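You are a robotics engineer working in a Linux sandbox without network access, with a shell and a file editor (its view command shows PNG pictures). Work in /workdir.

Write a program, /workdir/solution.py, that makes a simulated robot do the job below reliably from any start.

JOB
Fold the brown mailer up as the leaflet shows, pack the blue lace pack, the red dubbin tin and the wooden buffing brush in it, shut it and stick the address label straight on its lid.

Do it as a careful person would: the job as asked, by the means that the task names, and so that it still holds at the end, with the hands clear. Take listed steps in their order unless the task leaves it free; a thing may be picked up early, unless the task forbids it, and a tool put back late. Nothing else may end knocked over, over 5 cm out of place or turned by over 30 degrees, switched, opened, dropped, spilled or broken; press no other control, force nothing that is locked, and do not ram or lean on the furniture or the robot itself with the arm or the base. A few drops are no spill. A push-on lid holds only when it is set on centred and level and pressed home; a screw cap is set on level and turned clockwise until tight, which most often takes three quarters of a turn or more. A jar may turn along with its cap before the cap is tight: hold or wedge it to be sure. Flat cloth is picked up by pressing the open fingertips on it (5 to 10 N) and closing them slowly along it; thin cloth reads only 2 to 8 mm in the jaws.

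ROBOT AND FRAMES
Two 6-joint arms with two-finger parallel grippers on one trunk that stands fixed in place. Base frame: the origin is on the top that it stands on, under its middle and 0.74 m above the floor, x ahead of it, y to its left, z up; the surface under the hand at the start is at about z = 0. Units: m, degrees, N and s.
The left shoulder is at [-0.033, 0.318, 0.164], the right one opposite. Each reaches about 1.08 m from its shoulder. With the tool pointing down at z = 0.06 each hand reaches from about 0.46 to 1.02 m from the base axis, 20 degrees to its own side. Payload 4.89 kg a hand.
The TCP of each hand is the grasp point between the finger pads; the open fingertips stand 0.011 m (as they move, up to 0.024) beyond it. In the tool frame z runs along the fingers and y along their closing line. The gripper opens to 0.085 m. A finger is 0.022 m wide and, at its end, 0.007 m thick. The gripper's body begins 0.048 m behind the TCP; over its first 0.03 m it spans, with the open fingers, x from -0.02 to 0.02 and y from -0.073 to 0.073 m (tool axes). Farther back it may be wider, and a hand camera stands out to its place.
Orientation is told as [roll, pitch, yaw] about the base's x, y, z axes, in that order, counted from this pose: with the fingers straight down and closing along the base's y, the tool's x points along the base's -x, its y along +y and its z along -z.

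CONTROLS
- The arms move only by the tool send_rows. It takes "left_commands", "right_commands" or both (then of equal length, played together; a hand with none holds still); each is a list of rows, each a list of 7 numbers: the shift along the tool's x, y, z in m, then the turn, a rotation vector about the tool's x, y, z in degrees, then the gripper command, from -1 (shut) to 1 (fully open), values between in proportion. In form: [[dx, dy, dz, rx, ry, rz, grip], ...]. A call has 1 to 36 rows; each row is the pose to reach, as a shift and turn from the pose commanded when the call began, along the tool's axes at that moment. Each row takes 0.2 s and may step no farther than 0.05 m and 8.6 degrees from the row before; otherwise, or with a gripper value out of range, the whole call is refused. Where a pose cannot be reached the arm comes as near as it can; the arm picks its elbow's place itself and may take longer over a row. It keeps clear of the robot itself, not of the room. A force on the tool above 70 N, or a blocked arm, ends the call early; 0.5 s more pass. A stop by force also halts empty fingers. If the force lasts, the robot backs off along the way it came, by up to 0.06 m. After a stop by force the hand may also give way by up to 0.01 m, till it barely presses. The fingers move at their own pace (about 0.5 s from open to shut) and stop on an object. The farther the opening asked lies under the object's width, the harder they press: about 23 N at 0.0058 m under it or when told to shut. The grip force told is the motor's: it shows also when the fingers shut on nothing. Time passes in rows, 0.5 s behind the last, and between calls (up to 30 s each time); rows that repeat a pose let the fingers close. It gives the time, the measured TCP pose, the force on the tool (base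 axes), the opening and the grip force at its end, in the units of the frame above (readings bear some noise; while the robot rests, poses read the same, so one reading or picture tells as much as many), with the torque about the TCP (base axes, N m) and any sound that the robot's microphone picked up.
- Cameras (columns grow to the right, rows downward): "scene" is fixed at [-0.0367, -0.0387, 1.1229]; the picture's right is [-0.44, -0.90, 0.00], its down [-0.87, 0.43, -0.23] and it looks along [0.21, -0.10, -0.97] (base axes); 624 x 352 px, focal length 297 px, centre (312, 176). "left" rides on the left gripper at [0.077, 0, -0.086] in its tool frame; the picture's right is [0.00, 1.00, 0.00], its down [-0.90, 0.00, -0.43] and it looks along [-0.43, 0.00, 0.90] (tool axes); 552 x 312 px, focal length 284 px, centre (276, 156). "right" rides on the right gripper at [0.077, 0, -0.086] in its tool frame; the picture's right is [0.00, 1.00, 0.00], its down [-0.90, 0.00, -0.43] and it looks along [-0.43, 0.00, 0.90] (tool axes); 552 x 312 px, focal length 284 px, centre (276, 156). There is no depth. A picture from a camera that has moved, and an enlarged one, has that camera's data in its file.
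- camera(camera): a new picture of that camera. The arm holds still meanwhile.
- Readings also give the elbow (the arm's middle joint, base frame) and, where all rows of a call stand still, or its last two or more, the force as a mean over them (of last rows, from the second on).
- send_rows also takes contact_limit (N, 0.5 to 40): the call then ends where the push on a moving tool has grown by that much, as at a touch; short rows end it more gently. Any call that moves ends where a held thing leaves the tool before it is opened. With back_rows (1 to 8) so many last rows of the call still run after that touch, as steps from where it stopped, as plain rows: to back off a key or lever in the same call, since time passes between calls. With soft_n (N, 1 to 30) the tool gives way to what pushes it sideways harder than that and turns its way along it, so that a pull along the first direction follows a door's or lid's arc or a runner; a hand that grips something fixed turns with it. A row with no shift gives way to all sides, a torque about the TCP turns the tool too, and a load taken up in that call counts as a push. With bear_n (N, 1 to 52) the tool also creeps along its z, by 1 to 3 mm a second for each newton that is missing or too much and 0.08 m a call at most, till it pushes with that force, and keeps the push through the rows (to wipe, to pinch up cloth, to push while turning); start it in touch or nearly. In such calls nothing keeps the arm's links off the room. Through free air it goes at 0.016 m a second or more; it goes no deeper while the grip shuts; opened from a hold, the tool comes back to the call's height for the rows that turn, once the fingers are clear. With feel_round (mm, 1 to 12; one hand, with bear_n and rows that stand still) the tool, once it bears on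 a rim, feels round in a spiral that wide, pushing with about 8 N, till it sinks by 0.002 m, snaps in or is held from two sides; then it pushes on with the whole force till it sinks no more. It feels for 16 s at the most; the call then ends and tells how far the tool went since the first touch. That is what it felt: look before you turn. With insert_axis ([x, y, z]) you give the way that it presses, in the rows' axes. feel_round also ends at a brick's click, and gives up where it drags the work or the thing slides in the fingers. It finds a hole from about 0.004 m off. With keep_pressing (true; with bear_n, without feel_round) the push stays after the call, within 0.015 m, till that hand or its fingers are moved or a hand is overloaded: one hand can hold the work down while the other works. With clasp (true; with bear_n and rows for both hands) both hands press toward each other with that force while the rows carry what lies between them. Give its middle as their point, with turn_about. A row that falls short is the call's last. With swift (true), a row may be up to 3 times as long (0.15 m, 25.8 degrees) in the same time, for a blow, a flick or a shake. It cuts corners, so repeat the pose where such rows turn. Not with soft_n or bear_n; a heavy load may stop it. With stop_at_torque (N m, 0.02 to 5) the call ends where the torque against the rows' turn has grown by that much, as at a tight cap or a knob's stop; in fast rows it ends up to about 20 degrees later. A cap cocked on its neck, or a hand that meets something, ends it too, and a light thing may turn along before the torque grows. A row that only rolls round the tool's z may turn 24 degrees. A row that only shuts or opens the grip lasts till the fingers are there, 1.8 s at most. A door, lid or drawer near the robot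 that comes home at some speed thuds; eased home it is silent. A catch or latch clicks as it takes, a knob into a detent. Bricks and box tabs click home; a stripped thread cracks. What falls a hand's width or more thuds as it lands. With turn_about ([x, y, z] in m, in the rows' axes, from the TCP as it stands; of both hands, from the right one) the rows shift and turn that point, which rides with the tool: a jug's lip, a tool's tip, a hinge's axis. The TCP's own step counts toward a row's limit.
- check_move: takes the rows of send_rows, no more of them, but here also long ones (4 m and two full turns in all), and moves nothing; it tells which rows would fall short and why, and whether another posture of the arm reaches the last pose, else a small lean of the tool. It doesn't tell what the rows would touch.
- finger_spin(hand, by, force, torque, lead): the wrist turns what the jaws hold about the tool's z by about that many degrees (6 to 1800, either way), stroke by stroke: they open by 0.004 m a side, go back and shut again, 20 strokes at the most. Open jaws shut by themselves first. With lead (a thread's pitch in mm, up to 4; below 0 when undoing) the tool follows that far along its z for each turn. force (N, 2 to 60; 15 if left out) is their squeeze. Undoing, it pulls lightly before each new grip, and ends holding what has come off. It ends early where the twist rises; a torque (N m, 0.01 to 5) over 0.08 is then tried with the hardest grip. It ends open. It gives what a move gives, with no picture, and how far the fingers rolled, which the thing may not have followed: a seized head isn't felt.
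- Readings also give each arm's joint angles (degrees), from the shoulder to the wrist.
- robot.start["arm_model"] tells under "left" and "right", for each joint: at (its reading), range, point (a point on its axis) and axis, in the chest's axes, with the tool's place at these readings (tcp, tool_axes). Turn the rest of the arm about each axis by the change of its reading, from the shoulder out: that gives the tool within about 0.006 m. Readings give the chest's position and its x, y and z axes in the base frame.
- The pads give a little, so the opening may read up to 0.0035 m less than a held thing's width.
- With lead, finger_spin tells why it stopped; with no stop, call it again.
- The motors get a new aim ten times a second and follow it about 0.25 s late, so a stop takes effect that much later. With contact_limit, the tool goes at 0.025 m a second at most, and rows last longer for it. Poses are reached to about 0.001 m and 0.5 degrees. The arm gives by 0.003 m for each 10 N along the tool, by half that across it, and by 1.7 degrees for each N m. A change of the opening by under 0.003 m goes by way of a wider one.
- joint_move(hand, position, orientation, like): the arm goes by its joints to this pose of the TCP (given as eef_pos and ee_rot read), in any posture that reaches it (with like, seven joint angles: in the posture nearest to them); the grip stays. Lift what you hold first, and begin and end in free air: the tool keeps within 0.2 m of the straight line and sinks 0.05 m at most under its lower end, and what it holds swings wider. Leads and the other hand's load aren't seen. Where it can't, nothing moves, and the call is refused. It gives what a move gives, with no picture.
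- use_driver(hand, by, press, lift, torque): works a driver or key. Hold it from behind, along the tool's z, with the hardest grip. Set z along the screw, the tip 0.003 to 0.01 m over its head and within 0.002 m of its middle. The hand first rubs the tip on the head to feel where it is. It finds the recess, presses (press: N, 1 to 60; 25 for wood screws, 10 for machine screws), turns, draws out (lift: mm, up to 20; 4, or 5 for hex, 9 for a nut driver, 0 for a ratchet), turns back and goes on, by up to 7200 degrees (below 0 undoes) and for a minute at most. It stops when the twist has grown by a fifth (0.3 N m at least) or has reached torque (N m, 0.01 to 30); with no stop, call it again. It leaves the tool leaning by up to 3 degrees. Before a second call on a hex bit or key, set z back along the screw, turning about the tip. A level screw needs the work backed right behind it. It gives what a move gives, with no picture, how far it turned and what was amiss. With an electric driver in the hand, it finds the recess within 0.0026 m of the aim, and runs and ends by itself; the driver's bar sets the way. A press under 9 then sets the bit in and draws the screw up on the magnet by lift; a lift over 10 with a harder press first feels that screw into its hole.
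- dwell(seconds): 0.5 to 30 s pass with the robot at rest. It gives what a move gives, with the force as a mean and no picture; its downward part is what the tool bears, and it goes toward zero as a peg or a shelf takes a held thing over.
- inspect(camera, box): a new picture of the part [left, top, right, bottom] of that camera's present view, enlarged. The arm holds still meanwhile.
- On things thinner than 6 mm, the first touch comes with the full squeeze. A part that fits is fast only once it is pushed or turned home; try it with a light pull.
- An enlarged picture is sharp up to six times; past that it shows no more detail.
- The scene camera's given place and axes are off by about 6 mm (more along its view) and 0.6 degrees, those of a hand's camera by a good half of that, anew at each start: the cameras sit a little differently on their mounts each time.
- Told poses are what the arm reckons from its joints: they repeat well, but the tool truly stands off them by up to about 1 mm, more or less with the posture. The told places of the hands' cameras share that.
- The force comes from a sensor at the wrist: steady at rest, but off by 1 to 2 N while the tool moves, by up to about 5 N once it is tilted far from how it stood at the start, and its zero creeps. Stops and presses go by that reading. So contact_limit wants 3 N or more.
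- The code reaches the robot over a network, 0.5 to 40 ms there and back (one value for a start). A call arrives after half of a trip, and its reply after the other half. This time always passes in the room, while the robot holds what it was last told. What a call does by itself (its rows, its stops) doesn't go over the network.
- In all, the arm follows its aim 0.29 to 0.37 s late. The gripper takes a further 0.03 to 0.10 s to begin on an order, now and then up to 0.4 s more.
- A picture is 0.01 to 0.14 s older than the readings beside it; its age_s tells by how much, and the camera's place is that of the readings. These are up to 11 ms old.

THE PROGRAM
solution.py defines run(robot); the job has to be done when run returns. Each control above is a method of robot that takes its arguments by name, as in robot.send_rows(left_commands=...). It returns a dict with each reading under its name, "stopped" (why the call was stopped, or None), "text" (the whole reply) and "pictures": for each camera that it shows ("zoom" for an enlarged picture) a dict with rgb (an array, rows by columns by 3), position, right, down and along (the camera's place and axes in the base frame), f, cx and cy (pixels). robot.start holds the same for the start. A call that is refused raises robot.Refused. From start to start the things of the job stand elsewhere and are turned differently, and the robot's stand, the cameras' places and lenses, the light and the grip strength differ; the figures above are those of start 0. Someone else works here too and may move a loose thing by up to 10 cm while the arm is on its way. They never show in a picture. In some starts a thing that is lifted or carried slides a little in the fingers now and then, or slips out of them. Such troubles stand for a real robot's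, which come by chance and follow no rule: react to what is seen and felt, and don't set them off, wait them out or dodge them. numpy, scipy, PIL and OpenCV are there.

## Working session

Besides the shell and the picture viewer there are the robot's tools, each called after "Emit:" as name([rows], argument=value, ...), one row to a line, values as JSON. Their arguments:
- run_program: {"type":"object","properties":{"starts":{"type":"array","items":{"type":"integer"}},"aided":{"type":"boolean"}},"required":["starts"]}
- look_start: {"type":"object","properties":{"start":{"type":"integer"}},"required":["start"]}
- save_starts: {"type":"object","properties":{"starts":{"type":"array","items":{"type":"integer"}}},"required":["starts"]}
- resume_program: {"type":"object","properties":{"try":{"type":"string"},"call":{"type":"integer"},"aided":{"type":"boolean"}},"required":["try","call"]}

Start 0 reads:
clock: 0.0
left_eef_pos: [0.3843, -0.0585, 0.3114]
left_ee_rot: [0.1, -0.1, 0.0]
left_contact_force: [0.0, 0.0, 0.0]
left_wrist_torque: [0.0, 0.0, 0.0]
left_finger_gap: 0.0851
left_grip_force: 0.0
left_joint angles: [42.6, 9.7, 0.0, 84.6, 94.3, 90.1, 42.5]
left_elbow: [0.1079, 0.3661, 0.583]
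right_eef_pos: [0.2053, -0.7859, 0.3112]
right_ee_rot: [0.0, 0.0, 0.0]
right_contact_force: [0.0, 0.0, 0.0]
right_wrist_torque: [0.0, 0.0, 0.0]
right_finger_gap: 0.0851
right_grip_force: 0.1
right_joint angles: [-88.3, -16.6, 0.0, 109.3, 92.7, 90.0, -88.3]
right_elbow: [0.0629, -0.2979, 0.571]
chest position: [0.0, 0.0, 0.164]
chest axes: [[1.0, 0.0004, 0.0], [-0.0004, 1.0, 0.0], [0.0, 0.0, 1.0]]
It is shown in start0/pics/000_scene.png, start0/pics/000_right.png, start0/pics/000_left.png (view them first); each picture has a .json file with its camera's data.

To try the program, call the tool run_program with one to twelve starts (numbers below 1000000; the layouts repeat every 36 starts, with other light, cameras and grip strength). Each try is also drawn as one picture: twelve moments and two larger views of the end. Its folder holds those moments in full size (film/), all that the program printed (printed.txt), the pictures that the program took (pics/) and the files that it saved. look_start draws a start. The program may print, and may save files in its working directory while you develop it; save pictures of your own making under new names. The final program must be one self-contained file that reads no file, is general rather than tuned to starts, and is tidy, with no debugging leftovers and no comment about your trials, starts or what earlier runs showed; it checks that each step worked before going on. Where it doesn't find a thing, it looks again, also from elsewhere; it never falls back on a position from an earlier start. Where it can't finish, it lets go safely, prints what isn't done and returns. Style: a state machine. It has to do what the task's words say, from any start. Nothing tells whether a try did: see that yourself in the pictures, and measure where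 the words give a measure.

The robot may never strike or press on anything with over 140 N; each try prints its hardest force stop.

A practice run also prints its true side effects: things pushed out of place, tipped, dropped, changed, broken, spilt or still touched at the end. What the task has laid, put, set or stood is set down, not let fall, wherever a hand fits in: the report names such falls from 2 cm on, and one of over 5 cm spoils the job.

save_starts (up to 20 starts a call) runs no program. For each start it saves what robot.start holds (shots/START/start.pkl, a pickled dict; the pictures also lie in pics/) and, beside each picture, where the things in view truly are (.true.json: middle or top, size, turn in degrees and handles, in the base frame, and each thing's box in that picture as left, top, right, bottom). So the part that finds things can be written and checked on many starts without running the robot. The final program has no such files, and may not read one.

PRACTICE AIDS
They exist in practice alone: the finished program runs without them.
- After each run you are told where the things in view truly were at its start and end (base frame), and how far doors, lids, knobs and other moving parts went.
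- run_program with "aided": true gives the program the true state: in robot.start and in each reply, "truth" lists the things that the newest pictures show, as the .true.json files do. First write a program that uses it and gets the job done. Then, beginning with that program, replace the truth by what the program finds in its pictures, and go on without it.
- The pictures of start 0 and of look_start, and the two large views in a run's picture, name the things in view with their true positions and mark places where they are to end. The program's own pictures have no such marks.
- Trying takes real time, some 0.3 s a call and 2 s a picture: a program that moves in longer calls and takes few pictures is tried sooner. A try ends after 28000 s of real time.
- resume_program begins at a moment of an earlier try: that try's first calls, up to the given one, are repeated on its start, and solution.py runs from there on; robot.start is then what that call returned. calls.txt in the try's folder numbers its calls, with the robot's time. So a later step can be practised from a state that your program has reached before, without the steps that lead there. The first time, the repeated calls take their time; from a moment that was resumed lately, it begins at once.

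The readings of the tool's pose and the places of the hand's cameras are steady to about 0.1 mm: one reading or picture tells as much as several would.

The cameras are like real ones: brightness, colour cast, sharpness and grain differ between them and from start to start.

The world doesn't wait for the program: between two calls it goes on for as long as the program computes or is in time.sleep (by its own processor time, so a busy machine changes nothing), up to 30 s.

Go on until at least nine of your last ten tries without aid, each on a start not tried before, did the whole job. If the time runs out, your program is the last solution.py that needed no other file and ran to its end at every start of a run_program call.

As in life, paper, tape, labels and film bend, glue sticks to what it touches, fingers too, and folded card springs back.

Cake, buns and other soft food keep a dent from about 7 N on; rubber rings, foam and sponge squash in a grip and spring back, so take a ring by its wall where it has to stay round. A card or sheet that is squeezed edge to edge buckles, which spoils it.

```bash
cd /workdir && ls -laR . | head -50 && cat start0/pics/*.json && nproc && free -g && python3 -V
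```

```text
.:
total 16
drwxr-xr-x  4 agent agent 4096 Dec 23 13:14 .
drwxr-xr-x 22 root  root  4096 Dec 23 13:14 ..
drwxr-xr-x  2 agent agent 4096 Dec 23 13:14 pics
drwxr-xr-x  3 agent agent 4096 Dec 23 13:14 start0

./pics:
total 8
drwxr-xr-x 2 agent agent 4096 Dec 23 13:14 .
drwxr-xr-x 4 agent agent 4096 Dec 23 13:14 ..

./start0:
total 12
drwxr-xr-x 3 agent agent 4096 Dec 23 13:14 .
drwxr-xr-x 4 agent agent 4096 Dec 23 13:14 ..
drwxr-xr-x 2 agent agent 4096 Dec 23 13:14 pics

./start0/pics:
total 780
drwxr-xr-x 2 agent agent   4096 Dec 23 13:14 .
drwxr-xr-x 3 agent agent   4096 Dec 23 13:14 ..
-rw-r--r-- 1 agent agent    196 Jan  1  1970 000_left.json
-rw-r--r-- 1 agent agent 266238 Jan  1  1970 000_left.png
-rw-r--r-- 1 agent agent    198 Jan  1  1970 000_right.json
-rw-r--r-- 1 agent agent 188673 Jan  1  1970 000_right.png
-rw-r--r-- 1 agent agent    200 Jan  1  1970 000_scene.json
-rw-r--r-- 1 agent agent 315937 Jan  1  1970 000_scene.png
{"position": [0.3075, -0.0586, 0.3973], "right": [0.0004, 1.0, 0.0022], "down": [0.9015, -0.0013, 0.4328], "along": [0.4328, 0.0018, -0.9015], "f": 284.2, "cx": 276.0, "cy": 156.0, "age_s": 0.136}{"position": [0.1286, -0.7859, 0.3979], "right": [-0.0004, 1.0, -0.0002], "down": [0.9023, 0.0004, 0.4311], "along": [0.4311, -0.0001, -0.9023], "f": 284.2, "cx": 276.0, "cy": 156.0, "age_s": 0.113}{"position": [-0.0367, -0.0387, 1.1229], "right": [-0.4411, -0.8975, 0.0], "down": [-0.8731, 0.4291, -0.2313], "along": [0.2076, -0.102, -0.9729], "f": 297.2, "cx": 312.0, "cy": 176.0, "age_s": 0.105}2
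               total        used        free      shared  buff/cache   available
Mem:               3           0           3           0           0           3
Swap:              0           0           0
Python 3.13.15
```

View /workdir/start0/pics/000_scene.png

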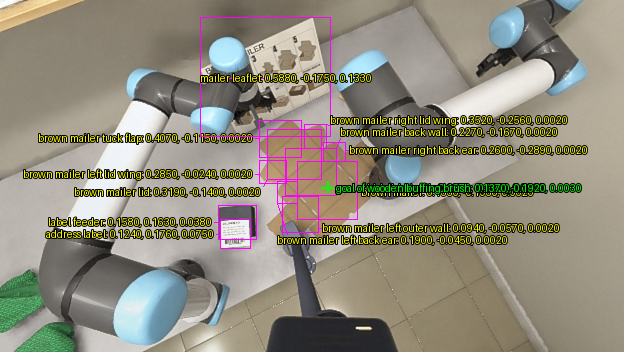

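View /workdir/start0/pics/000_right.png

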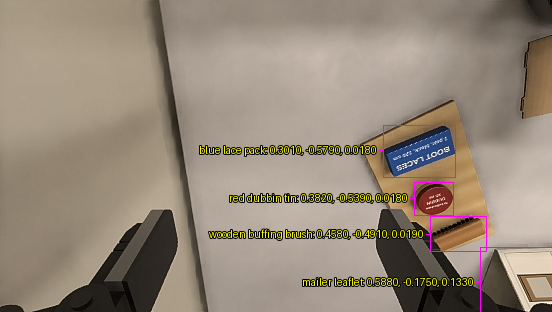

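View /workdir/start0/pics/000_left.png

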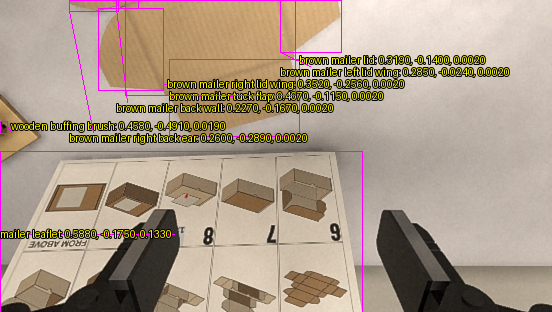

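Emit:
save_starts(starts=[0,1,2,3,4,5,6,7,8,9,10,11,12,13,14,15,16,17])

```text
shots/0: start.pkl, pics/000_scene.true.json, pics/000_right.true.json, pics/000_left.true.json
shots/1: start.pkl, pics/000_scene.true.json, pics/000_right.true.json, pics/000_left.true.json
shots/2: start.pkl, pics/000_scene.true.json, pics/000_right.true.json, pics/000_left.true.json
shots/3: start.pkl, pics/000_scene.true.json, pics/000_right.true.json, pics/000_left.true.json
shots/4: start.pkl, pics/000_scene.true.json, pics/000_right.true.json, pics/000_left.true.json
shots/5: start.pkl, pics/000_scene.true.json, pics/000_right.true.json, pics/000_left.true.json
shots/6: start.pkl, pics/000_scene.true.json, pics/000_right.true.json, pics/000_left.true.json
shots/7: start.pkl, pics/000_scene.true.json, pics/000_right.true.json, pics/000_left.true.json
shots/8: start.pkl, pics/000_scene.true.json, pics/000_right.true.json, pics/000_left.true.json
shots/9: start.pkl, pics/000_scene.true.json, pics/000_right.true.json, pics/000_left.true.json
shots/10: start.pkl, pics/000_scene.true.json, pics/000_right.true.json, pics/000_left.true.json
shots/11: start.pkl, pics/000_scene.true.json, pics/000_right.true.json, pics/000_left.true.json
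shots/12: start.pkl, pics/000_scene.true.json, pics/000_right.true.json, pics/000_left.true.json
shots/13: start.pkl, pics/000_scene.true.json, pics/000_right.true.json, pics/000_left.true.json
shots/14: start.pkl, pics/000_scene.true.json, pics/000_right.true.json, pics/000_left.true.json
shots/15: start.pkl, pics/000_scene.true.json, pics/000_right.true.json, pics/000_left.true.json
shots/16: start.pkl, pics/000_scene.true.json, pics/000_right.true.json, pics/000_left.true.json
shots/17: start.pkl, pics/000_scene.true.json, pics/000_right.true.json, pics/000_left.true.json
```

```bash
cd /workdir && ls -R shots | head -30; cat shots/0/pics/*scene*.true.json; pip list 2>/dev/null
```

```text
shots:
0
1
10
11
12
13
14
15
16
17
2
3
4
5
6
7
8
9

shots/0:
pics
start.pkl

shots/0/pics:
000_left.json
000_left.png
000_left.true.json
000_right.json
000_right.png
{"time_s": 0.0, "things": [{"name": "brown mailer", "centre": [0.133, -0.193, 0.002], "size": [0.206, 0.118, 0.003], "yaw": -74.0, "tilt": 0, "foot_top_z": [0.0, 0.003], "box": [297, 161, 357, 219]}, {"name": "blue lace pack", "centre": [0.301, -0.579, 0.018], "size": [0.09, 0.042, 0.017], "yaw": -65.0, "tilt": 0, "foot_top_z": [0.009, 0.026]}, {"name": "brown mailer inside", "top": [0.137, -0.192, 0.003], "size": [0.162, 0.091], "yaw": -74.0}, {"name": "red dubbin tin", "centre": [0.382, -0.539, 0.018], "size": [0.053, 0.053, 0.018], "yaw": -69.0, "tilt": 0, "foot_top_z": [0.009, 0.027]}, {"name": "wooden buffing brush", "centre": [0.458, -0.491, 0.019], "size": [0.1, 0.034, 0.019], "yaw": -58.0, "tilt": 0, "foot_top_z": [0.009, 0.028]}, {"name": "address label", "centre": [0.124, 0.176, 0.075], "size": [0.1, 0.092, 0.0], "yaw": -111.0, "tilt": 0, "foot_top_z": [0.074, 0.076], "box": [220, 219, 250, 248]}, {"name": "brown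 mailer tuck flap", "centre": [0.407, -0.115, 0.002], "handles": [[0.433, -0.107, 0.002]], "moves": "turns", "axis": [0.28, -0.96, 0.0], "pivot": [0.374, -0.124, 0.002], "now": -0.0, "shut_open": [90.0, 0.0], "box": [259, 120, 301, 157]}, {"name": "mailer leaflet", "centre": [0.588, -0.175, 0.133], "size": [0.42, 0.193, 0.265], "yaw": -88.0, "tilt": 0, "foot_top_z": [0.0, 0.265], "box": [200, 17, 330, 136]}, {"name": "brown mailer lid", "centre": [0.319, -0.14, 0.002], "moves": "turns", "axis": [0.28, -0.96, 0.0], "pivot": [0.264, -0.156, 0.002], "now": -0.0, "shut_open": [90.0, 0.0], "box": [267, 129, 321, 179]}, {"name": "brown mailer left lid wing", "centre": [0.285, -0.024, 0.002], "handles": [[0.287, 0.009, 0.002]], "moves": "turns", "axis": [0.96, 0.28, 0.0], "pivot": [0.292, -0.052, 0.002], "now": 0.0, "shut_open": [90.0, 0.0], "box": [259, 160, 286, 183]}, {"name": "brown mailer back wall", "centre": [0.227, -0.167, 0.002], "moves": "turns", "axis": [0.28, -0.96, 0.0], "pivot": [0.19, -0.177, 0.002], "now": -0.0, "shut_open": [90.0, 0.0], "box": [285, 148, 336, 195]}, {"name": "brown mailer left back ear", "centre": [0.19, -0.045, 0.002], "handles": [[0.181, -0.027, 0.002]], "moves": "turns", "axis": [0.96, 0.28, 0.0], "pivot": [0.2, -0.07, 0.002], "now": 0.0, "shut_open": [90.0, 0.0], "box": [277, 181, 297, 203]}, {"name": "brown mailer right lid wing", "centre": [0.352, -0.256, 0.002], "handles": [[0.37, -0.283, 0.002]], "moves": "turns", "axis": [-0.96, -0.28, 0.0], "pivot": [0.343, -0.229, 0.002], "now": 0.0, "shut_open": [90.0, 0.0], "box": [304, 124, 326, 148]}, {"name": "brown mailer right back ear", "centre": [0.26, -0.289, 0.002], "handles": [[0.262, -0.309, 0.002]], "moves": "turns", "axis": [-0.96, -0.28, 0.0], "pivot": [0.255, -0.262, 0.002], "now": 0.0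, "shut_open": [90.0, 0.0], "box": [323, 142, 345, 161]}, {"name": "label feeder", "centre": [0.158, 0.163, 0.038], "size": [0.12, 0.118, 0.075], "yaw": -111.0, "tilt": 0, "foot_top_z": [0.0, 0.075], "box": [218, 205, 256, 239]}, {"name": "brown mailer left outer wall", "centre": [0.094, -0.057, 0.002], "moves": "turns", "axis": [0.96, 0.28, 0.0], "pivot": [0.104, -0.094, 0.002], "now": -0.0, "shut_open": [90.0, 0.0], "box": [282, 196, 318, 232]}]}
```

Emit:
save_starts(starts=[18,19,20,21,22,23,24,25,26,27,28,29,30,31,32,33,34,35])

```text
shots/18: start.pkl, pics/000_scene.true.json, pics/000_right.true.json, pics/000_left.true.json
shots/19: start.pkl, pics/000_scene.true.json, pics/000_right.true.json, pics/000_left.true.json
shots/20: start.pkl, pics/000_scene.true.json, pics/000_right.true.json, pics/000_left.true.json
shots/21: start.pkl, pics/000_scene.true.json, pics/000_right.true.json, pics/000_left.true.json
shots/22: start.pkl, pics/000_scene.true.json, pics/000_right.true.json, pics/000_left.true.json
shots/23: start.pkl, pics/000_scene.true.json, pics/000_right.true.json, pics/000_left.true.json
shots/24: start.pkl, pics/000_scene.true.json, pics/000_right.true.json, pics/000_left.true.json
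shots/25: start.pkl, pics/000_scene.true.json, pics/000_right.true.json, pics/000_left.true.json
shots/26: start.pkl, pics/000_scene.true.json, pics/000_right.true.json, pics/000_left.true.json
shots/27: start.pkl, pics/000_scene.true.json, pics/000_right.true.json, pics/000_left.true.json
shots/28: start.pkl, pics/000_scene.true.json, pics/000_right.true.json, pics/000_left.true.json
shots/29: start.pkl, pics/000_scene.true.json, pics/000_right.true.json, pics/000_left.true.json
shots/30: start.pkl, pics/000_scene.true.json, pics/000_right.true.json, pics/000_left.true.json
shots/31: start.pkl, pics/000_scene.true.json, pics/000_right.true.json, pics/000_left.true.json
shots/32: start.pkl, pics/000_scene.true.json, pics/000_right.true.json, pics/000_left.true.json
shots/33: start.pkl, pics/000_scene.true.json, pics/000_right.true.json, pics/000_left.true.json
shots/34: start.pkl, pics/000_scene.true.json, pics/000_right.true.json, pics/000_left.true.json
shots/35: start.pkl, pics/000_scene.true.json, pics/000_right.true.json, pics/000_left.true.json
```

```bash
cd /workdir && python3 -c "
import pickle,json
s=pickle.load(open('shots/0/start.pkl','rb'))
for k,v in s.items():
    if k!='pictures': print(k,':',v)
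for c,p in s['pictures'].items(): print(c,{k:(v if k!='rgb' else v.shape) for k,v in p.items()})
for c in ['left','right']:
    for t in json.load(open(f'shots/0/pics/000_{c}.true.json'))['things']: print(c,t)
"; python3 -c "
import numpy, scipy, cv2, PIL; print(numpy.__version__, scipy.__version__, cv2.__version__, PIL.__version__)
import matplotlib"; python3 -c "import mujoco"; which gcc g++
```

```text
stopped : None
text : clock: 0.0
left_eef_pos: [0.3843, -0.0585, 0.3114]
left_ee_rot: [0.1, -0.1, 0.0]
left_contact_force: [0.0, 0.0, 0.0]
left_wrist_torque: [0.0, 0.0, 0.0]
left_finger_gap: 0.0851
left_grip_force: 0.0
left_joint angles: [42.6, 9.7, 0.0, 84.6, 94.3, 90.1, 42.5]
left_elbow: [0.1079, 0.3661, 0.583]
right_eef_pos: [0.2053, -0.7859, 0.3112]
right_ee_rot: [0.0, 0.0, 0.0]
right_contact_force: [0.0, 0.0, 0.0]
right_wrist_torque: [0.0, 0.0, 0.0]
right_finger_gap: 0.0851
right_grip_force: 0.1
right_joint angles: [-88.3, -16.6, 0.0, 109.3, 92.7, 90.0, -88.3]
right_elbow: [0.0629, -0.2979, 0.571]
chest position: [0.0, 0.0, 0.164]
chest axes: [[1.0, 0.0004, 0.0], [-0.0004, 1.0, 0.0], [0.0, 0.0, 1.0]]
clock : 0.0
left_eef_pos : [0.3843, -0.0585, 0.3114]
left_ee_rot : [0.1, -0.1, 0.0]
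left_contact_force : [0.0, 0.0, 0.0]
left_wrist_torque : [0.0, 0.0, 0.0]
left_finger_gap : 0.0851
left_grip_force : 0.0
left_joint angles : [42.6, 9.7, 0.0, 84.6, 94.3, 90.1, 42.5]
left_elbow : [0.1079, 0.3661, 0.583]
right_eef_pos : [0.2053, -0.7859, 0.3112]
right_ee_rot : [0.0, 0.0, 0.0]
right_contact_force : [0.0, 0.0, 0.0]
right_wrist_torque : [0.0, 0.0, 0.0]
right_finger_gap : 0.0851
right_grip_force : 0.1
right_joint angles : [-88.3, -16.6, 0.0, 109.3, 92.7, 90.0, -88.3]
right_elbow : [0.0629, -0.2979, 0.571]
chest position : [0.0, 0.0, 0.164]
chest axes : [[1.0, 0.0004, 0.0], [-0.0004, 1.0, 0.0], [0.0, 0.0, 1.0]]
arm_model : {'left': {'at': [42.56, 9.7, 0.0, 84.6, 94.31, 90.13, 42.52], 'range': [[-170.0, 170.0], [-95.0, 112.0], [0.0, 0.0], [2.0, 164.0], [-66.0, 273.0], [-170.0, 170.0], [-175.0, 175.0]], 'point': [[0.06, 0.42, 0.0], [-0.0333, 0.3184, 0.0], [-0.0333, 0.3184, 0.0], [0.108, 0.3664, 0.419], [0.396, 0.102, 0.3895], [0.3101, 0.0085, 0.3895], [0.3839, -0.059, 0.2896]], 'axis': [[0.0, 0.0, -1.0], [0.6763, 0.7366, 0.0], [0.0, 0.0, 0.0], [0.6763, 0.7366, 0.0], [-0.6763, -0.7366, 0.0], [0.7366, -0.6763, 0.0002], [-0.0017, -0.0016, 1.0]], 'slides': [False, False, False, False, False, False, False], 'tcp': [0.3841, -0.0588, 0.1475], 'tool_axes': [[-1.0, 0.0007, -0.0017], [0.0007, 1.0, 0.0016], [0.0017, 0.0016, -1.0]]}, 'right': {'at': [-88.27, -16.62, 0.0, 109.27, 92.69, 90.0, -88.27], 'range': [[-170.0, 170.0], [-95.0, 112.0], [0.0, 0.0], [2.0, 164.0], [-66.0, 273.0], [-170.0, 170.0], [-175.0, 175.0]], 'point': [[0.06, -0.42, 0.0], [0.1979, -0.4158, 0.0], [0.1979, -0.4158, 0.0], [0.0633, -0.2983, 0.4073], [0.0751, -0.6897, 0.3892], [0.2021, -0.6859, 0.3892], [0.2051, -0.7859, 0.2892]], 'axis': [[0.0, 0.0, 1.0], [0.9995, 0.0302, 0.0], [0.0, 0.0, 0.0], [0.9995,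 0.0302, 0.0], [-0.9995, -0.0302, 0.0], [-0.0302, 0.9995, -0.0006], [0.0, -0.0006, -1.0]], 'slides': [False, False, False, False, False, False, False], 'tcp': [0.2051, -0.786, 0.1472], 'tool_axes': [[-1.0, -0.0001, 0.0], [-0.0001, 1.0, -0.0006], [0.0, -0.0006, -1.0]]}}
scene {'position': array([-0.0367, -0.0387,  1.1229]), 'right': array([-0.4411, -0.8975,  0.    ]), 'down': array([-0.8731,  0.4291, -0.2313]), 'along': array([ 0.2076, -0.102 , -0.9729]), 'f': 297.2, 'cx': 312.0, 'cy': 176.0, 'age_s': 0.105, 'rgb': (352, 624, 3)}
right {'position': array([ 0.1286, -0.7859,  0.3979]), 'right': array([-4.e-04,  1.e+00, -2.e-04]), 'down': array([9.023e-01, 4.000e-04, 4.311e-01]), 'along': array([ 4.311e-01, -1.000e-04, -9.023e-01]), 'f': 284.2, 'cx': 276.0, 'cy': 156.0, 'age_s': 0.113, 'rgb': (312, 552, 3)}
left {'position': array([ 0.3075, -0.0586,  0.3973]), 'right': array([4.0e-04, 1.0e+00, 2.2e-03]), 'down': array([ 0.9015, -0.0013,  0.4328]), 'along': array([ 0.4328,  0.0018, -0.9015]), 'f': 284.2, 'cx': 276.0, 'cy': 156.0, 'age_s': 0.136, 'rgb': (312, 552, 3)}
left {'name': 'brown mailer', 'centre': [0.133, -0.193, 0.002], 'size': [0.206, 0.118, 0.003], 'yaw': -74.0, 'tilt': 0, 'foot_top_z': [0.0, 0.003]}
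left {'name': 'blue lace pack', 'centre': [0.301, -0.579, 0.018], 'size': [0.09, 0.042, 0.017], 'yaw': -65.0, 'tilt': 0, 'foot_top_z': [0.009, 0.026]}
left {'name': 'brown mailer inside', 'top': [0.137, -0.192, 0.003], 'size': [0.162, 0.091], 'yaw': -74.0}
left {'name': 'red dubbin tin', 'centre': [0.382, -0.539, 0.018], 'size': [0.053, 0.053, 0.018], 'yaw': -69.0, 'tilt': 0, 'foot_top_z': [0.009, 0.027]}
left {'name': 'wooden buffing brush', 'centre': [0.458, -0.491, 0.019], 'size': [0.1, 0.034, 0.019], 'yaw': -58.0, 'tilt': 0, 'foot_top_z': [0.009, 0.028], 'box': [0, 121, 7, 133]}
left {'name': 'address label', 'centre': [0.124, 0.176, 0.075], 'size': [0.1, 0.092, 0.0], 'yaw': -111.0, 'tilt': 0, 'foot_top_z': [0.074, 0.076]}
left {'name': 'brown mailer tuck flap', 'centre': [0.407, -0.115, 0.002], 'handles': [[0.433, -0.107, 0.002]], 'moves': 'turns', 'axis': [0.28, -0.96, 0.0], 'pivot': [0.374, -0.124, 0.002], 'now': -0.0, 'shut_open': [90.0, 0.0], 'box': [169, 59, 299, 136]}
left {'name': 'mailer leaflet', 'centre': [0.588, -0.175, 0.133], 'size': [0.42, 0.193, 0.265], 'yaw': -88.0, 'tilt': 0, 'foot_top_z': [0.0, 0.265], 'box': [0, 151, 362, 312]}
left {'name': 'brown mailer lid', 'centre': [0.319, -0.14, 0.002], 'moves': 'turns', 'axis': [0.28, -0.96, 0.0], 'pivot': [0.264, -0.156, 0.002], 'now': -0.0, 'shut_open': [90.0, 0.0], 'box': [125, 0, 295, 95]}
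left {'name': 'brown mailer left lid wing', 'centre': [0.285, -0.024, 0.002], 'handles': [[0.287, 0.009, 0.002]], 'moves': 'turns', 'axis': [0.96, 0.28, 0.0], 'pivot': [0.292, -0.052, 0.002], 'now': 0.0, 'shut_open': [90.0, 0.0], 'box': [280, 0, 341, 52]}
left {'name': 'brown mailer back wall', 'centre': [0.227, -0.167, 0.002], 'moves': 'turns', 'axis': [0.28, -0.96, 0.0], 'pivot': [0.19, -0.177, 0.002], 'now': -0.0, 'shut_open': [90.0, 0.0], 'box': [116, 0, 138, 8]}
left {'name': 'brown mailer left back ear', 'centre': [0.19, -0.045, 0.002], 'handles': [[0.181, -0.027, 0.002]], 'moves': 'turns', 'axis': [0.96, 0.28, 0.0], 'pivot': [0.2, -0.07, 0.002], 'now': 0.0, 'shut_open': [90.0, 0.0]}
left {'name': 'brown mailer right lid wing', 'centre': [0.352, -0.256, 0.002], 'handles': [[0.37, -0.283, 0.002]], 'moves': 'turns', 'axis': [-0.96, -0.28, 0.0], 'pivot': [0.343, -0.229, 0.002], 'now': 0.0, 'shut_open': [90.0, 0.0], 'box': [98, 8, 163, 90]}
left {'name': 'brown mailer right back ear', 'centre': [0.26, -0.289, 0.002], 'handles': [[0.262, -0.309, 0.002]], 'moves': 'turns', 'axis': [-0.96, -0.28, 0.0], 'pivot': [0.255, -0.262, 0.002], 'now': 0.0, 'shut_open': [90.0, 0.0], 'box': [69, 0, 118, 11]}
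left {'name': 'label feeder', 'centre': [0.158, 0.163, 0.038], 'size': [0.12, 0.118, 0.075], 'yaw': -111.0, 'tilt': 0, 'foot_top_z': [0.0, 0.075]}
left {'name': 'brown mailer left outer wall', 'centre': [0.094, -0.057, 0.002], 'moves': 'turns', 'axis': [0.96, 0.28, 0.0], 'pivot': [0.104, -0.094, 0.002], 'now': -0.0, 'shut_open': [90.0, 0.0]}
right {'name': 'brown mailer', 'centre': [0.133, -0.193, 0.002], 'size': [0.206, 0.118, 0.003], 'yaw': -74.0, 'tilt': 0, 'foot_top_z': [0.0, 0.003]}
right {'name': 'blue lace pack', 'centre': [0.301, -0.579, 0.018], 'size': [0.09, 0.042, 0.017], 'yaw': -65.0, 'tilt': 0, 'foot_top_z': [0.009, 0.026], 'box': [383, 125, 455, 177]}
right {'name': 'brown mailer inside', 'top': [0.137, -0.192, 0.003], 'size': [0.162, 0.091], 'yaw': -74.0}
right {'name': 'red dubbin tin', 'centre': [0.382, -0.539, 0.018], 'size': [0.053, 0.053, 0.018], 'yaw': -69.0, 'tilt': 0, 'foot_top_z': [0.009, 0.027], 'box': [414, 182, 453, 215]}
right {'name': 'wooden buffing brush', 'centre': [0.458, -0.491, 0.019], 'size': [0.1, 0.034, 0.019], 'yaw': -58.0, 'tilt': 0, 'foot_top_z': [0.009, 0.028], 'box': [430, 216, 486, 251]}
right {'name': 'address label', 'centre': [0.124, 0.176, 0.075], 'size': [0.1, 0.092, 0.0], 'yaw': -111.0, 'tilt': 0, 'foot_top_z': [0.074, 0.076]}
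right {'name': 'brown mailer tuck flap', 'centre': [0.407, -0.115, 0.002], 'handles': [[0.433, -0.107, 0.002]], 'moves': 'turns', 'axis': [0.28, -0.96, 0.0], 'pivot': [0.374, -0.124, 0.002], 'now': -0.0, 'shut_open': [90.0, 0.0]}
right {'name': 'mailer leaflet', 'centre': [0.588, -0.175, 0.133], 'size': [0.42, 0.193, 0.265], 'yaw': -88.0, 'tilt': 0, 'foot_top_z': [0.0, 0.265], 'box': [480, 247, 552, 312]}
right {'name': 'brown mailer lid', 'centre': [0.319, -0.14, 0.002], 'moves': 'turns', 'axis': [0.28, -0.96, 0.0], 'pivot': [0.264, -0.156, 0.002], 'now': -0.0, 'shut_open': [90.0, 0.0]}
right {'name': 'brown mailer left lid wing', 'centre': [0.285, -0.024, 0.002], 'handles': [[0.287, 0.009, 0.002]], 'moves': 'turns', 'axis': [0.96, 0.28, 0.0], 'pivot': [0.292, -0.052, 0.002], 'now': 0.0, 'shut_open': [90.0, 0.0]}
right {'name': 'brown mailer back wall', 'centre': [0.227, -0.167, 0.002], 'moves': 'turns', 'axis': [0.28, -0.96, 0.0], 'pivot': [0.19, -0.177, 0.002], 'now': -0.0, 'shut_open': [90.0, 0.0]}
right {'name': 'brown mailer left back ear', 'centre': [0.19, -0.045, 0.002], 'handles': [[0.181, -0.027, 0.002]], 'moves': 'turns', 'axis': [0.96, 0.28, 0.0], 'pivot': [0.2, -0.07, 0.002], 'now': 0.0, 'shut_open': [90.0, 0.0]}
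right {'name': 'brown mailer right lid wing', 'centre': [0.352, -0.256, 0.002], 'handles': [[0.37, -0.283, 0.002]], 'moves': 'turns', 'axis': [-0.96, -0.28, 0.0], 'pivot': [0.343, -0.229, 0.002], 'now': 0.0, 'shut_open': [90.0, 0.0]}
right {'name': 'brown mailer right back ear', 'centre': [0.26, -0.289, 0.002], 'handles': [[0.262, -0.309, 0.002]], 'moves': 'turns', 'axis': [-0.96, -0.28, 0.0], 'pivot': [0.255, -0.262, 0.002], 'now': 0.0, 'shut_open': [90.0, 0.0]}
right {'name': 'label feeder', 'centre': [0.158, 0.163, 0.038], 'size': [0.12, 0.118, 0.075], 'yaw': -111.0, 'tilt': 0, 'foot_top_z': [0.0, 0.075]}
right {'name': 'brown mailer left outer wall', 'centre': [0.094, -0.057, 0.002], 'moves': 'turns', 'axis': [0.96, 0.28, 0.0], 'pivot': [0.104, -0.094, 0.002], 'now': -0.0, 'shut_open': [90.0, 0.0]}
2.3.5 1.16.1 4.12.0 12.3.0Traceback (most recent call last):
  File "<string>", line 3, in <module>
    import matplotlib
ModuleNotFoundError: No module named 'matplotlib'
which: no gcc in (/usr/local/sbin:/usr/local/bin:/usr/sbin:/usr/bin:/sbin:/bin)
which: no g++ in (/usr/local/sbin:/usr/local/bin:/usr/sbin:/usr/bin:/sbin:/bin)
```

```bash
cd /workdir && python3 -c "import mujoco; print(mujoco.__version__)"; python3 -c "
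import json
for s in range(36):
    T={t['name']:t for t in json.load(open(f'shots/{s}/pics/000_scene.true.json'))['things']}
    def f(n):
        t=T.get(n)
        if not t: return n[:6]+' -'
        return '%s %s %s %s'%(n.split()[-1],t.get('centre',t.get('top'))[:2],t['size'],t['yaw'])
    print(s,' | '.join(f(n) for n in ['brown mailer','brown mailer inside','mailer leaflet','label feeder','address label']))
print()
for s in range(36):
    T={t['name']:t for t in json.load(open(f'shots/{s}/pics/000_scene.true.json'))['things']}
    print(s,' | '.join(f(n) for n in ['blue lace pack','red dubbin tin','wooden buffing brush']), len(T))
names=set()
for s in range(36):
    names|={t['name'] for t in json.load(open(f'shots/{s}/pics/000_scene.true.json'))['things']}
print(names)
"
python3 -c "
import pickle,numpy as np,cv2
for k in range(3):
    ims=[pickle.load(open(f'shots/{s}/start.pkl','rb'))['pictures']['scene']['rgb'] for s in range(12*k,12*k+12)]
    g=np.vstack([np.hstack(ims[3*i:3*i+3]) for i in range(4)])
    cv2.imwrite(f'pics/grid{k}.png',g[...,::-1])
"
```

```text
3.10.0
0 mailer [0.133, -0.193] [0.206, 0.118, 0.003] -74.0 | inside [0.137, -0.192] [0.162, 0.091] -74.0 | leaflet [0.588, -0.175] [0.42, 0.193, 0.265] -88.0 | feeder [0.158, 0.163] [0.12, 0.118, 0.075] -111.0 | label [0.124, 0.176] [0.1, 0.092, 0.0] -111.0
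1 mailer [0.246, 0.246] [0.206, 0.118, 0.003] 89.0 | inside [0.242, 0.246] [0.162, 0.091] 89.0 | mailer - | feeder [0.184, -0.106] [0.12, 0.118, 0.075] 124.0 | label [0.214, -0.086] [0.1, 0.092, 0.0] 124.0
2 mailer [0.262, 0.283] [0.206, 0.118, 0.003] 99.0 | inside [0.258, 0.283] [0.162, 0.091] 99.0 | mailer - | feeder [0.154, -0.109] [0.12, 0.118, 0.075] 98.0 | label [0.191, -0.104] [0.1, 0.092, 0.0] 98.0
3 mailer [0.214, 0.37] [0.206, 0.118, 0.003] 104.0 | inside [0.21, 0.369] [0.162, 0.091] 104.0 | mailer - | feeder [0.165, -0.005] [0.12, 0.118, 0.075] 71.0 | label [0.2, -0.017] [0.1, 0.092, 0.0] 71.0
4 mailer [0.084, -0.196] [0.206, 0.118, 0.003] -66.0 | inside [0.087, -0.194] [0.162, 0.091] -66.0 | leaflet [0.516, -0.223] [0.42, 0.193, 0.265] -83.0 | label  - | label [0.053, 0.153] [0.1, 0.092, 0.0] -108.0
5 mailer [0.215, 0.369] [0.206, 0.118, 0.003] 71.0 | brown  - | mailer - | feeder [0.166, 0.027] [0.12, 0.118, 0.075] 97.0 | label [0.203, 0.031] [0.1, 0.092, 0.0] 97.0
6 mailer [0.169, -0.24] [0.206, 0.118, 0.003] 131.0 | inside [0.166, -0.243] [0.162, 0.091] 131.0 | leaflet [0.58, -0.274] [0.42, 0.193, 0.265] -94.0 | feeder [0.152, 0.063] [0.12, 0.118, 0.075] -78.0 | label [0.116, 0.056] [0.1, 0.092, 0.0] -78.0
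7 mailer [0.21, 0.321] [0.206, 0.118, 0.003] 77.0 | inside [0.206, 0.322] [0.162, 0.091] 77.0 | mailer - | feeder [0.162, -0.063] [0.12, 0.118, 0.075] 78.0 | label [0.198, -0.07] [0.1, 0.092, 0.0] 78.0
8 mailer [0.122, 0.24] [0.206, 0.118, 0.003] -171.0 | inside [0.122, 0.236] [0.162, 0.091] -171.0 | mailer - | label  - | label [0.123, -0.152] [0.1, 0.092, 0.0] 88.0
9 mailer [0.118, 0.269] [0.206, 0.118, 0.003] -2.0 | inside [0.118, 0.273] [0.162, 0.091] -2.0 | mailer - | feeder [0.13, -0.046] [0.12, 0.118, 0.075] 96.0 | label [0.167, -0.042] [0.1, 0.092, 0.0] 96.0
10 mailer [0.13, -0.205] [0.206, 0.118, 0.003] -122.0 | inside [0.134, -0.208] [0.162, 0.091] -122.0 | leaflet [0.549, -0.173] [0.42, 0.193, 0.265] -96.0 | label  - | label [0.097, 0.149] [0.1, 0.092, 0.0] -82.0
11 mailer [0.183, -0.243] [0.206, 0.118, 0.003] 114.0 | inside [0.179, -0.245] [0.162, 0.091] 114.0 | mailer - | feeder [0.185, -0.576] [0.12, 0.118, 0.075] 83.0 | label [0.221, -0.58] [0.1, 0.092, 0.0] 83.0
12 mailer [0.253, 0.41] [0.206, 0.118, 0.003] 110.0 | inside [0.25, 0.409] [0.162, 0.091] 110.0 | mailer - | feeder [0.177, 0.029] [0.12, 0.118, 0.075] 69.0 | label [0.211, 0.016] [0.1, 0.092, 0.0] 69.0
13 mailer [0.199, -0.214] [0.206, 0.118, 0.003] -157.0 | inside [0.2, -0.218] [0.162, 0.091] -157.0 | leaflet [0.584, -0.293] [0.42, 0.193, 0.265] -88.0 | label  - | label [0.114, 0.091] [0.1, 0.092, 0.0] -83.0
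14 mailer [0.251, 0.335] [0.206, 0.118, 0.003] 74.0 | inside [0.247, 0.336] [0.162, 0.091] 74.0 | mailer - | label  - | label [0.175, -0.095] [0.1, 0.092, 0.0] 88.0
15 mailer [0.238, 0.384] [0.206, 0.118, 0.003] 88.0 | inside [0.234, 0.384] [0.162, 0.091] 88.0 | mailer - | feeder [0.178, -0.003] [0.12, 0.118, 0.075] 109.0 | label [0.213, 0.009] [0.1, 0.092, 0.0] 109.0
16 mailer [0.224, 0.304] [0.206, 0.118, 0.003] 119.0 | inside [0.22, 0.302] [0.162, 0.091] 119.0 | mailer - | feeder [0.175, -0.106] [0.12, 0.118, 0.075] 101.0 | label [0.211, -0.099] [0.1, 0.092, 0.0] 101.0
17 mailer [0.232, 0.3] [0.206, 0.118, 0.003] 63.0 | inside [0.228, 0.302] [0.162, 0.091] 63.0 | mailer - | feeder [0.168, -0.049] [0.12, 0.118, 0.075] 68.0 | label [0.203, -0.062] [0.1, 0.092, 0.0] 68.0
18 mailer [0.11, -0.203] [0.206, 0.118, 0.003] -119.0 | inside [0.114, -0.205] [0.162, 0.091] -119.0 | leaflet [0.532, -0.223] [0.42, 0.193, 0.265] -91.0 | label  - | label [0.035, 0.141] [0.1, 0.092, 0.0] -74.0
19 mailer [-0.002, -0.199] [0.206, 0.118, 0.003] -108.0 | inside [0.002, -0.2] [0.162, 0.091] -108.0 | leaflet [0.505, -0.258] [0.42, 0.193, 0.265] -86.0 | label  - | label [0.065, 0.129] [0.1, 0.092, 0.0] -69.0
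20 mailer [0.259, 0.375] [0.206, 0.118, 0.003] 101.0 | inside [0.255, 0.375] [0.162, 0.091] 101.0 | mailer - | feeder [0.148, -0.087] [0.12, 0.118, 0.075] 105.0 | label [0.184, -0.078] [0.1, 0.092, 0.0] 105.0
21 mailer [0.076, -0.171] [0.206, 0.118, 0.003] -90.0 | inside [0.08, -0.171] [0.162, 0.091] -90.0 | leaflet [0.585, -0.158] [0.42, 0.193, 0.265] -93.0 | label  - | label [0.102, 0.181] [0.1, 0.092, 0.0] -90.0
22 mailer [0.102, -0.204] [0.206, 0.118, 0.003] -113.0 | inside [0.106, -0.205] [0.162, 0.091] -113.0 | leaflet [0.545, -0.202] [0.42, 0.193, 0.265] -92.0 | label  - | label [0.066, 0.147] [0.1, 0.092, 0.0] -89.0
23 mailer [0.07, -0.22] [0.206, 0.118, 0.003] -87.0 | inside [0.074, -0.22] [0.162, 0.091] -87.0 | leaflet [0.549, -0.17] [0.42, 0.193, 0.265] -83.0 | feeder [0.164, 0.169] [0.12, 0.118, 0.075] -122.0 | label [0.133, 0.189] [0.1, 0.092, 0.0] -122.0
24 mailer [0.303, -0.341] [0.206, 0.118, 0.003] 96.0 | inside [0.299, -0.341] [0.162, 0.091] 96.0 | leaflet [0.581, -0.268] [0.42, 0.193, 0.265] -87.0 | label  - | label [0.109, 0.101] [0.1, 0.092, 0.0] -101.0
25 mailer [0.075, -0.234] [0.206, 0.118, 0.003] -29.0 | inside [0.076, -0.23] [0.162, 0.091] -29.0 | leaflet [0.507, -0.257] [0.42, 0.193, 0.265] -90.0 | label  - | label [0.08, 0.139] [0.1, 0.092, 0.0] -72.0
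26 mailer [0.053, -0.673] [0.206, 0.118, 0.003] -96.0 | inside [0.057, -0.674] [0.162, 0.091] -96.0 | leaflet [0.567, -0.58] [0.42, 0.193, 0.265] -98.0 | feeder [0.171, -0.191] [0.12, 0.118, 0.075] -117.0 | label [0.138, -0.174] [0.1, 0.092, 0.0] -117.0
27 mailer [0.266, -0.34] [0.206, 0.118, 0.003] 131.0 | inside [0.263, -0.342] [0.162, 0.091] 131.0 | leaflet [0.593, -0.295] [0.42, 0.193, 0.265] -95.0 | feeder [0.111, 0.106] [0.12, 0.118, 0.075] -86.0 | label [0.074, 0.103] [0.1, 0.092, 0.0] -86.0
28 mailer [0.264, -0.175] [0.206, 0.118, 0.003] 120.0 | inside [0.261, -0.177] [0.162, 0.091] 120.0 | leaflet [0.561, -0.169] [0.42, 0.193, 0.265] -89.0 | label  - | label [0.105, 0.16] [0.1, 0.092, 0.0] -76.0
29 mailer [0.268, 0.35] [0.206, 0.118, 0.003] 112.0 | inside [0.264, 0.348] [0.162, 0.091] 112.0 | mailer - | feeder [0.172, 0.031] [0.12, 0.118, 0.075] 82.0 | label [0.209, 0.026] [0.1, 0.092, 0.0] 82.0
30 mailer [0.014, -0.224] [0.206, 0.118, 0.003] -70.0 | inside [0.017, -0.222] [0.162, 0.091] -70.0 | leaflet [0.509, -0.123] [0.42, 0.193, 0.265] -105.0 | label  - | label [0.09, 0.25] [0.1, 0.092, 0.0] -124.0
31 mailer [0.223, 0.353] [0.206, 0.118, 0.003] 111.0 | inside [0.219, 0.352] [0.162, 0.091] 111.0 | mailer - | feeder [0.181, -0.008] [0.12, 0.118, 0.075] 111.0 | label [0.215, 0.005] [0.1, 0.092, 0.0] 111.0
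32 mailer [0.123, 0.218] [0.206, 0.118, 0.003] 107.0 | inside [0.119, 0.217] [0.162, 0.091] 107.0 | mailer - | label  - | label [0.135, -0.132] [0.1, 0.092, 0.0] 95.0
33 mailer [0.26, 0.248] [0.206, 0.118, 0.003] 107.0 | inside [0.257, 0.247] [0.162, 0.091] 107.0 | mailer - | feeder [0.147, -0.075] [0.12, 0.118, 0.075] 64.0 | label [0.18, -0.091] [0.1, 0.092, 0.0] 64.0
34 mailer [0.139, -0.235] [0.206, 0.118, 0.003] -50.0 | inside [0.142, -0.232] [0.162, 0.091] -50.0 | leaflet [0.584, -0.169] [0.42, 0.193, 0.265] -82.0 | label  - | label [0.112, 0.174] [0.1, 0.092, 0.0] -65.0
35 mailer [0.122, 0.188] [0.206, 0.118, 0.003] -144.0 | inside [0.124, 0.185] [0.162, 0.091] -144.0 | mailer - | label  - | label [0.173, -0.17] [0.1, 0.092, 0.0] 119.0

0 pack [0.301, -0.579] [0.09, 0.042, 0.017] -65.0 | tin [0.382, -0.539] [0.053, 0.053, 0.018] -69.0 | brush [0.458, -0.491] [0.1, 0.034, 0.019] -58.0 16
1 pack [0.102, 0.734] [0.09, 0.042, 0.017] -110.0 | tin [0.187, 0.704] [0.053, 0.053, 0.018] -114.0 | brush [0.275, 0.684] [0.1, 0.034, 0.019] -103.0 16
2 blue l - | tin [0.103, 0.708] [0.053, 0.053, 0.018] -82.0 | brush [0.188, 0.738] [0.1, 0.034, 0.019] -71.0 16
3 pack [0.145, 0.87] [0.09, 0.042, 0.017] 130.0 | tin [0.077, 0.811] [0.053, 0.053, 0.018] 126.0 | brush [0.016, 0.744] [0.1, 0.034, 0.019] 137.0 16
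4 pack [0.255, -0.765] [0.09, 0.042, 0.017] -12.0 | tin [0.273, -0.677] [0.053, 0.053, 0.018] -16.0 | brush [0.281, -0.587] [0.1, 0.034, 0.019] -5.0 15
5 pack [0.201, 0.728] [0.09, 0.042, 0.017] -11.0 | tin [0.217, 0.817] [0.053, 0.053, 0.018] -15.0 | brush [0.224, 0.907] [0.1, 0.034, 0.019] -4.0 12
6 pack [0.146, -0.641] [0.09, 0.042, 0.017] 149.0 | tin [0.101, -0.719] [0.053, 0.053, 0.018] 145.0 | brush [0.064, -0.801] [0.1, 0.034, 0.019] 156.0 12
7 pack [0.144, 0.82] [0.09, 0.042, 0.017] 150.0 | tin [0.1, 0.741] [0.053, 0.053, 0.018] 146.0 | brush [0.064, 0.658] [0.1, 0.034, 0.019] 157.0 16
8 blue l - | red du - | wooden - 12
9 pack [0.144, 0.687] [0.09, 0.042, 0.017] -61.0 | tin [0.223, 0.731] [0.053, 0.053, 0.018] -65.0 | brush [0.296, 0.784] [0.1, 0.034, 0.019] -54.0 12
10 pack [0.414, -0.576] [0.09, 0.042, 0.017] 102.0 | tin [0.326, -0.595] [0.053, 0.053, 0.018] 98.0 | brush [0.24, -0.625] [0.1, 0.034, 0.019] 109.0 16
11 pack [0.174, 0.279] [0.09, 0.042, 0.017] -168.0 | tin [0.194, 0.192] [0.053, 0.053, 0.018] -172.0 | brush [0.224, 0.106] [0.1, 0.034, 0.019] -161.0 14
12 pack [0.04, 0.871] [0.09, 0.042, 0.017] -124.0 | tin [0.115, 0.822] [0.053, 0.053, 0.018] -128.0 | brush [0.196, 0.782] [0.1, 0.034, 0.019] -117.0 16
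13 pack [0.19, -0.811] [0.09, 0.042, 0.017] 37.0 | tin [0.135, -0.74] [0.053, 0.053, 0.018] 33.0 | brush [0.072, -0.675] [0.1, 0.034, 0.019] 44.0 16
14 pack [0.153, 0.829] [0.09, 0.042, 0.017] 160.0 | tin [0.125, 0.744] [0.053, 0.053, 0.018] 156.0 | brush [0.105, 0.656] [0.1, 0.034, 0.019] 167.0 16
15 pack [0.176, 0.921] [0.09, 0.042, 0.017] 144.0 | tin [0.123, 0.848] [0.053, 0.053, 0.018] 140.0 | brush [0.079, 0.769] [0.1, 0.034, 0.019] 151.0 16
16 pack [0.148, 0.81] [0.09, 0.042, 0.017] 156.0 | tin [0.113, 0.727] [0.053, 0.053, 0.018] 152.0 | brush [0.087, 0.641] [0.1, 0.034, 0.019] 163.0 16
17 pack [0.109, 0.738] [0.09, 0.042, 0.017] -97.0 | tin [0.199, 0.727] [0.053, 0.053, 0.018] -101.0 | brush [0.289, 0.727] [0.1, 0.034, 0.019] -90.0 14
18 pack [0.047, -0.714] [0.09, 0.042, 0.017] -58.0 | tin [0.123, -0.666] [0.053, 0.053, 0.018] -62.0 | wooden - 13
19 pack [0.161, -0.599] [0.09, 0.042, 0.017] -95.0 | tin [0.251, -0.606] [0.053, 0.053, 0.018] -99.0 | brush [0.341, -0.603] [0.1, 0.034, 0.019] -88.0 11
20 pack [0.206, 0.73] [0.09, 0.042, 0.017] 80.0 | tin [0.117, 0.744] [0.053, 0.053, 0.018] 76.0 | brush [0.027, 0.749] [0.1, 0.034, 0.019] 87.0 16
21 pack [0.335, -0.612] [0.09, 0.042, 0.017] 10.0 | tin [0.318, -0.524] [0.053, 0.053, 0.018] 6.0 | brush [0.29, -0.438] [0.1, 0.034, 0.019] 17.0 11
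22 pack [0.255, -0.612] [0.09, 0.042, 0.017] 91.0 | red du - | brush [0.076, -0.627] [0.1, 0.034, 0.019] 98.0 15
23 pack [0.324, -0.642] [0.09, 0.042, 0.017] -27.0 | tin [0.364, -0.561] [0.053, 0.053, 0.018] -31.0 | brush [0.395, -0.476] [0.1, 0.034, 0.019] -20.0 13
24 pack [0.099, -0.828] [0.09, 0.042, 0.017] 4.0 | tin [0.091, -0.738] [0.053, 0.053, 0.018] 0.0 | brush [0.073, -0.65] [0.1, 0.034, 0.019] 11.0 14
25 pack [0.322, -0.768] [0.09, 0.042, 0.017] 46.0 | tin [0.256, -0.706] [0.053, 0.053, 0.018] 42.0 | brush [0.183, -0.653] [0.1, 0.034, 0.019] 53.0 12
26 pack [0.348, -0.928] [0.09, 0.042, 0.017] 103.0 | tin [0.26, -0.949] [0.053, 0.053, 0.018] 99.0 | brush [0.175, -0.979] [0.1, 0.034, 0.019] 110.0 15
27 pack [0.336, -0.682] [0.09, 0.042, 0.017] 90.0 | tin [0.246, -0.683] [0.053, 0.053, 0.018] 86.0 | brush [0.156, -0.695] [0.1, 0.034, 0.019] 97.0 15
28 blue l - | tin [0.208, -0.655] [0.053, 0.053, 0.018] -83.0 | brush [0.294, -0.627] [0.1, 0.034, 0.019] -72.0 10
29 pack [0.104, 0.72] [0.09, 0.042, 0.017] 34.0 | tin [0.052, 0.794] [0.053, 0.053, 0.018] 30.0 | wooden - 16
30 pack [0.257, -0.444] [0.09, 0.042, 0.017] -104.0 | tin [0.345, -0.465] [0.053, 0.053, 0.018] -108.0 | brush [0.434, -0.476] [0.1, 0.034, 0.019] -97.0 10
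31 pack [0.135, 0.667] [0.09, 0.042, 0.017] 15.0 | tin [0.11, 0.754] [0.053, 0.053, 0.018] 11.0 | brush [0.076, 0.837] [0.1, 0.034, 0.019] 22.0 16
32 pack [0.246, 0.621] [0.09, 0.042, 0.017] 79.0 | tin [0.158, 0.637] [0.053, 0.053, 0.018] 75.0 | brush [0.068, 0.643] [0.1, 0.034, 0.019] 86.0 12
33 pack [0.033, 0.751] [0.09, 0.042, 0.017] -94.0 | tin [0.123, 0.745] [0.053, 0.053, 0.018] -98.0 | brush [0.213, 0.749] [0.1, 0.034, 0.019] -87.0 14
34 pack [0.231, -0.69] [0.09, 0.042, 0.017] 80.0 | tin [0.142, -0.677] [0.053, 0.053, 0.018] 76.0 | brush [0.052, -0.673] [0.1, 0.034, 0.019] 87.0 11
35 pack [0.277, 0.592] [0.09, 0.042, 0.017] 16.0 | tin [0.25, 0.678] [0.053, 0.053, 0.018] 12.0 | brush [0.214, 0.761] [0.1, 0.034, 0.019] 23.0 16
{'brown mailer right lid wing', 'brown mailer left outer wall', 'brown mailer left back ear', 'brown mailer right inner wall', 'brown mailer left wall top', 'brown mailer', 'brown mailer right wall top', 'brown mailer left lid wing', 'brown mailer right front ear', 'brown mailer back wall', 'goods board', 'mailer leaflet', 'address label', 'red dubbin tin', 'brown mailer left front ear', 'brown mailer right outer wall', 'brown mailer front wall', 'brown mailer left inner wall', 'wooden buffing brush', 'brown mailer tuck flap', 'brown mailer right back ear', 'label feeder', 'brown mailer inside', 'brown mailer lid', 'blue lace pack'}
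```

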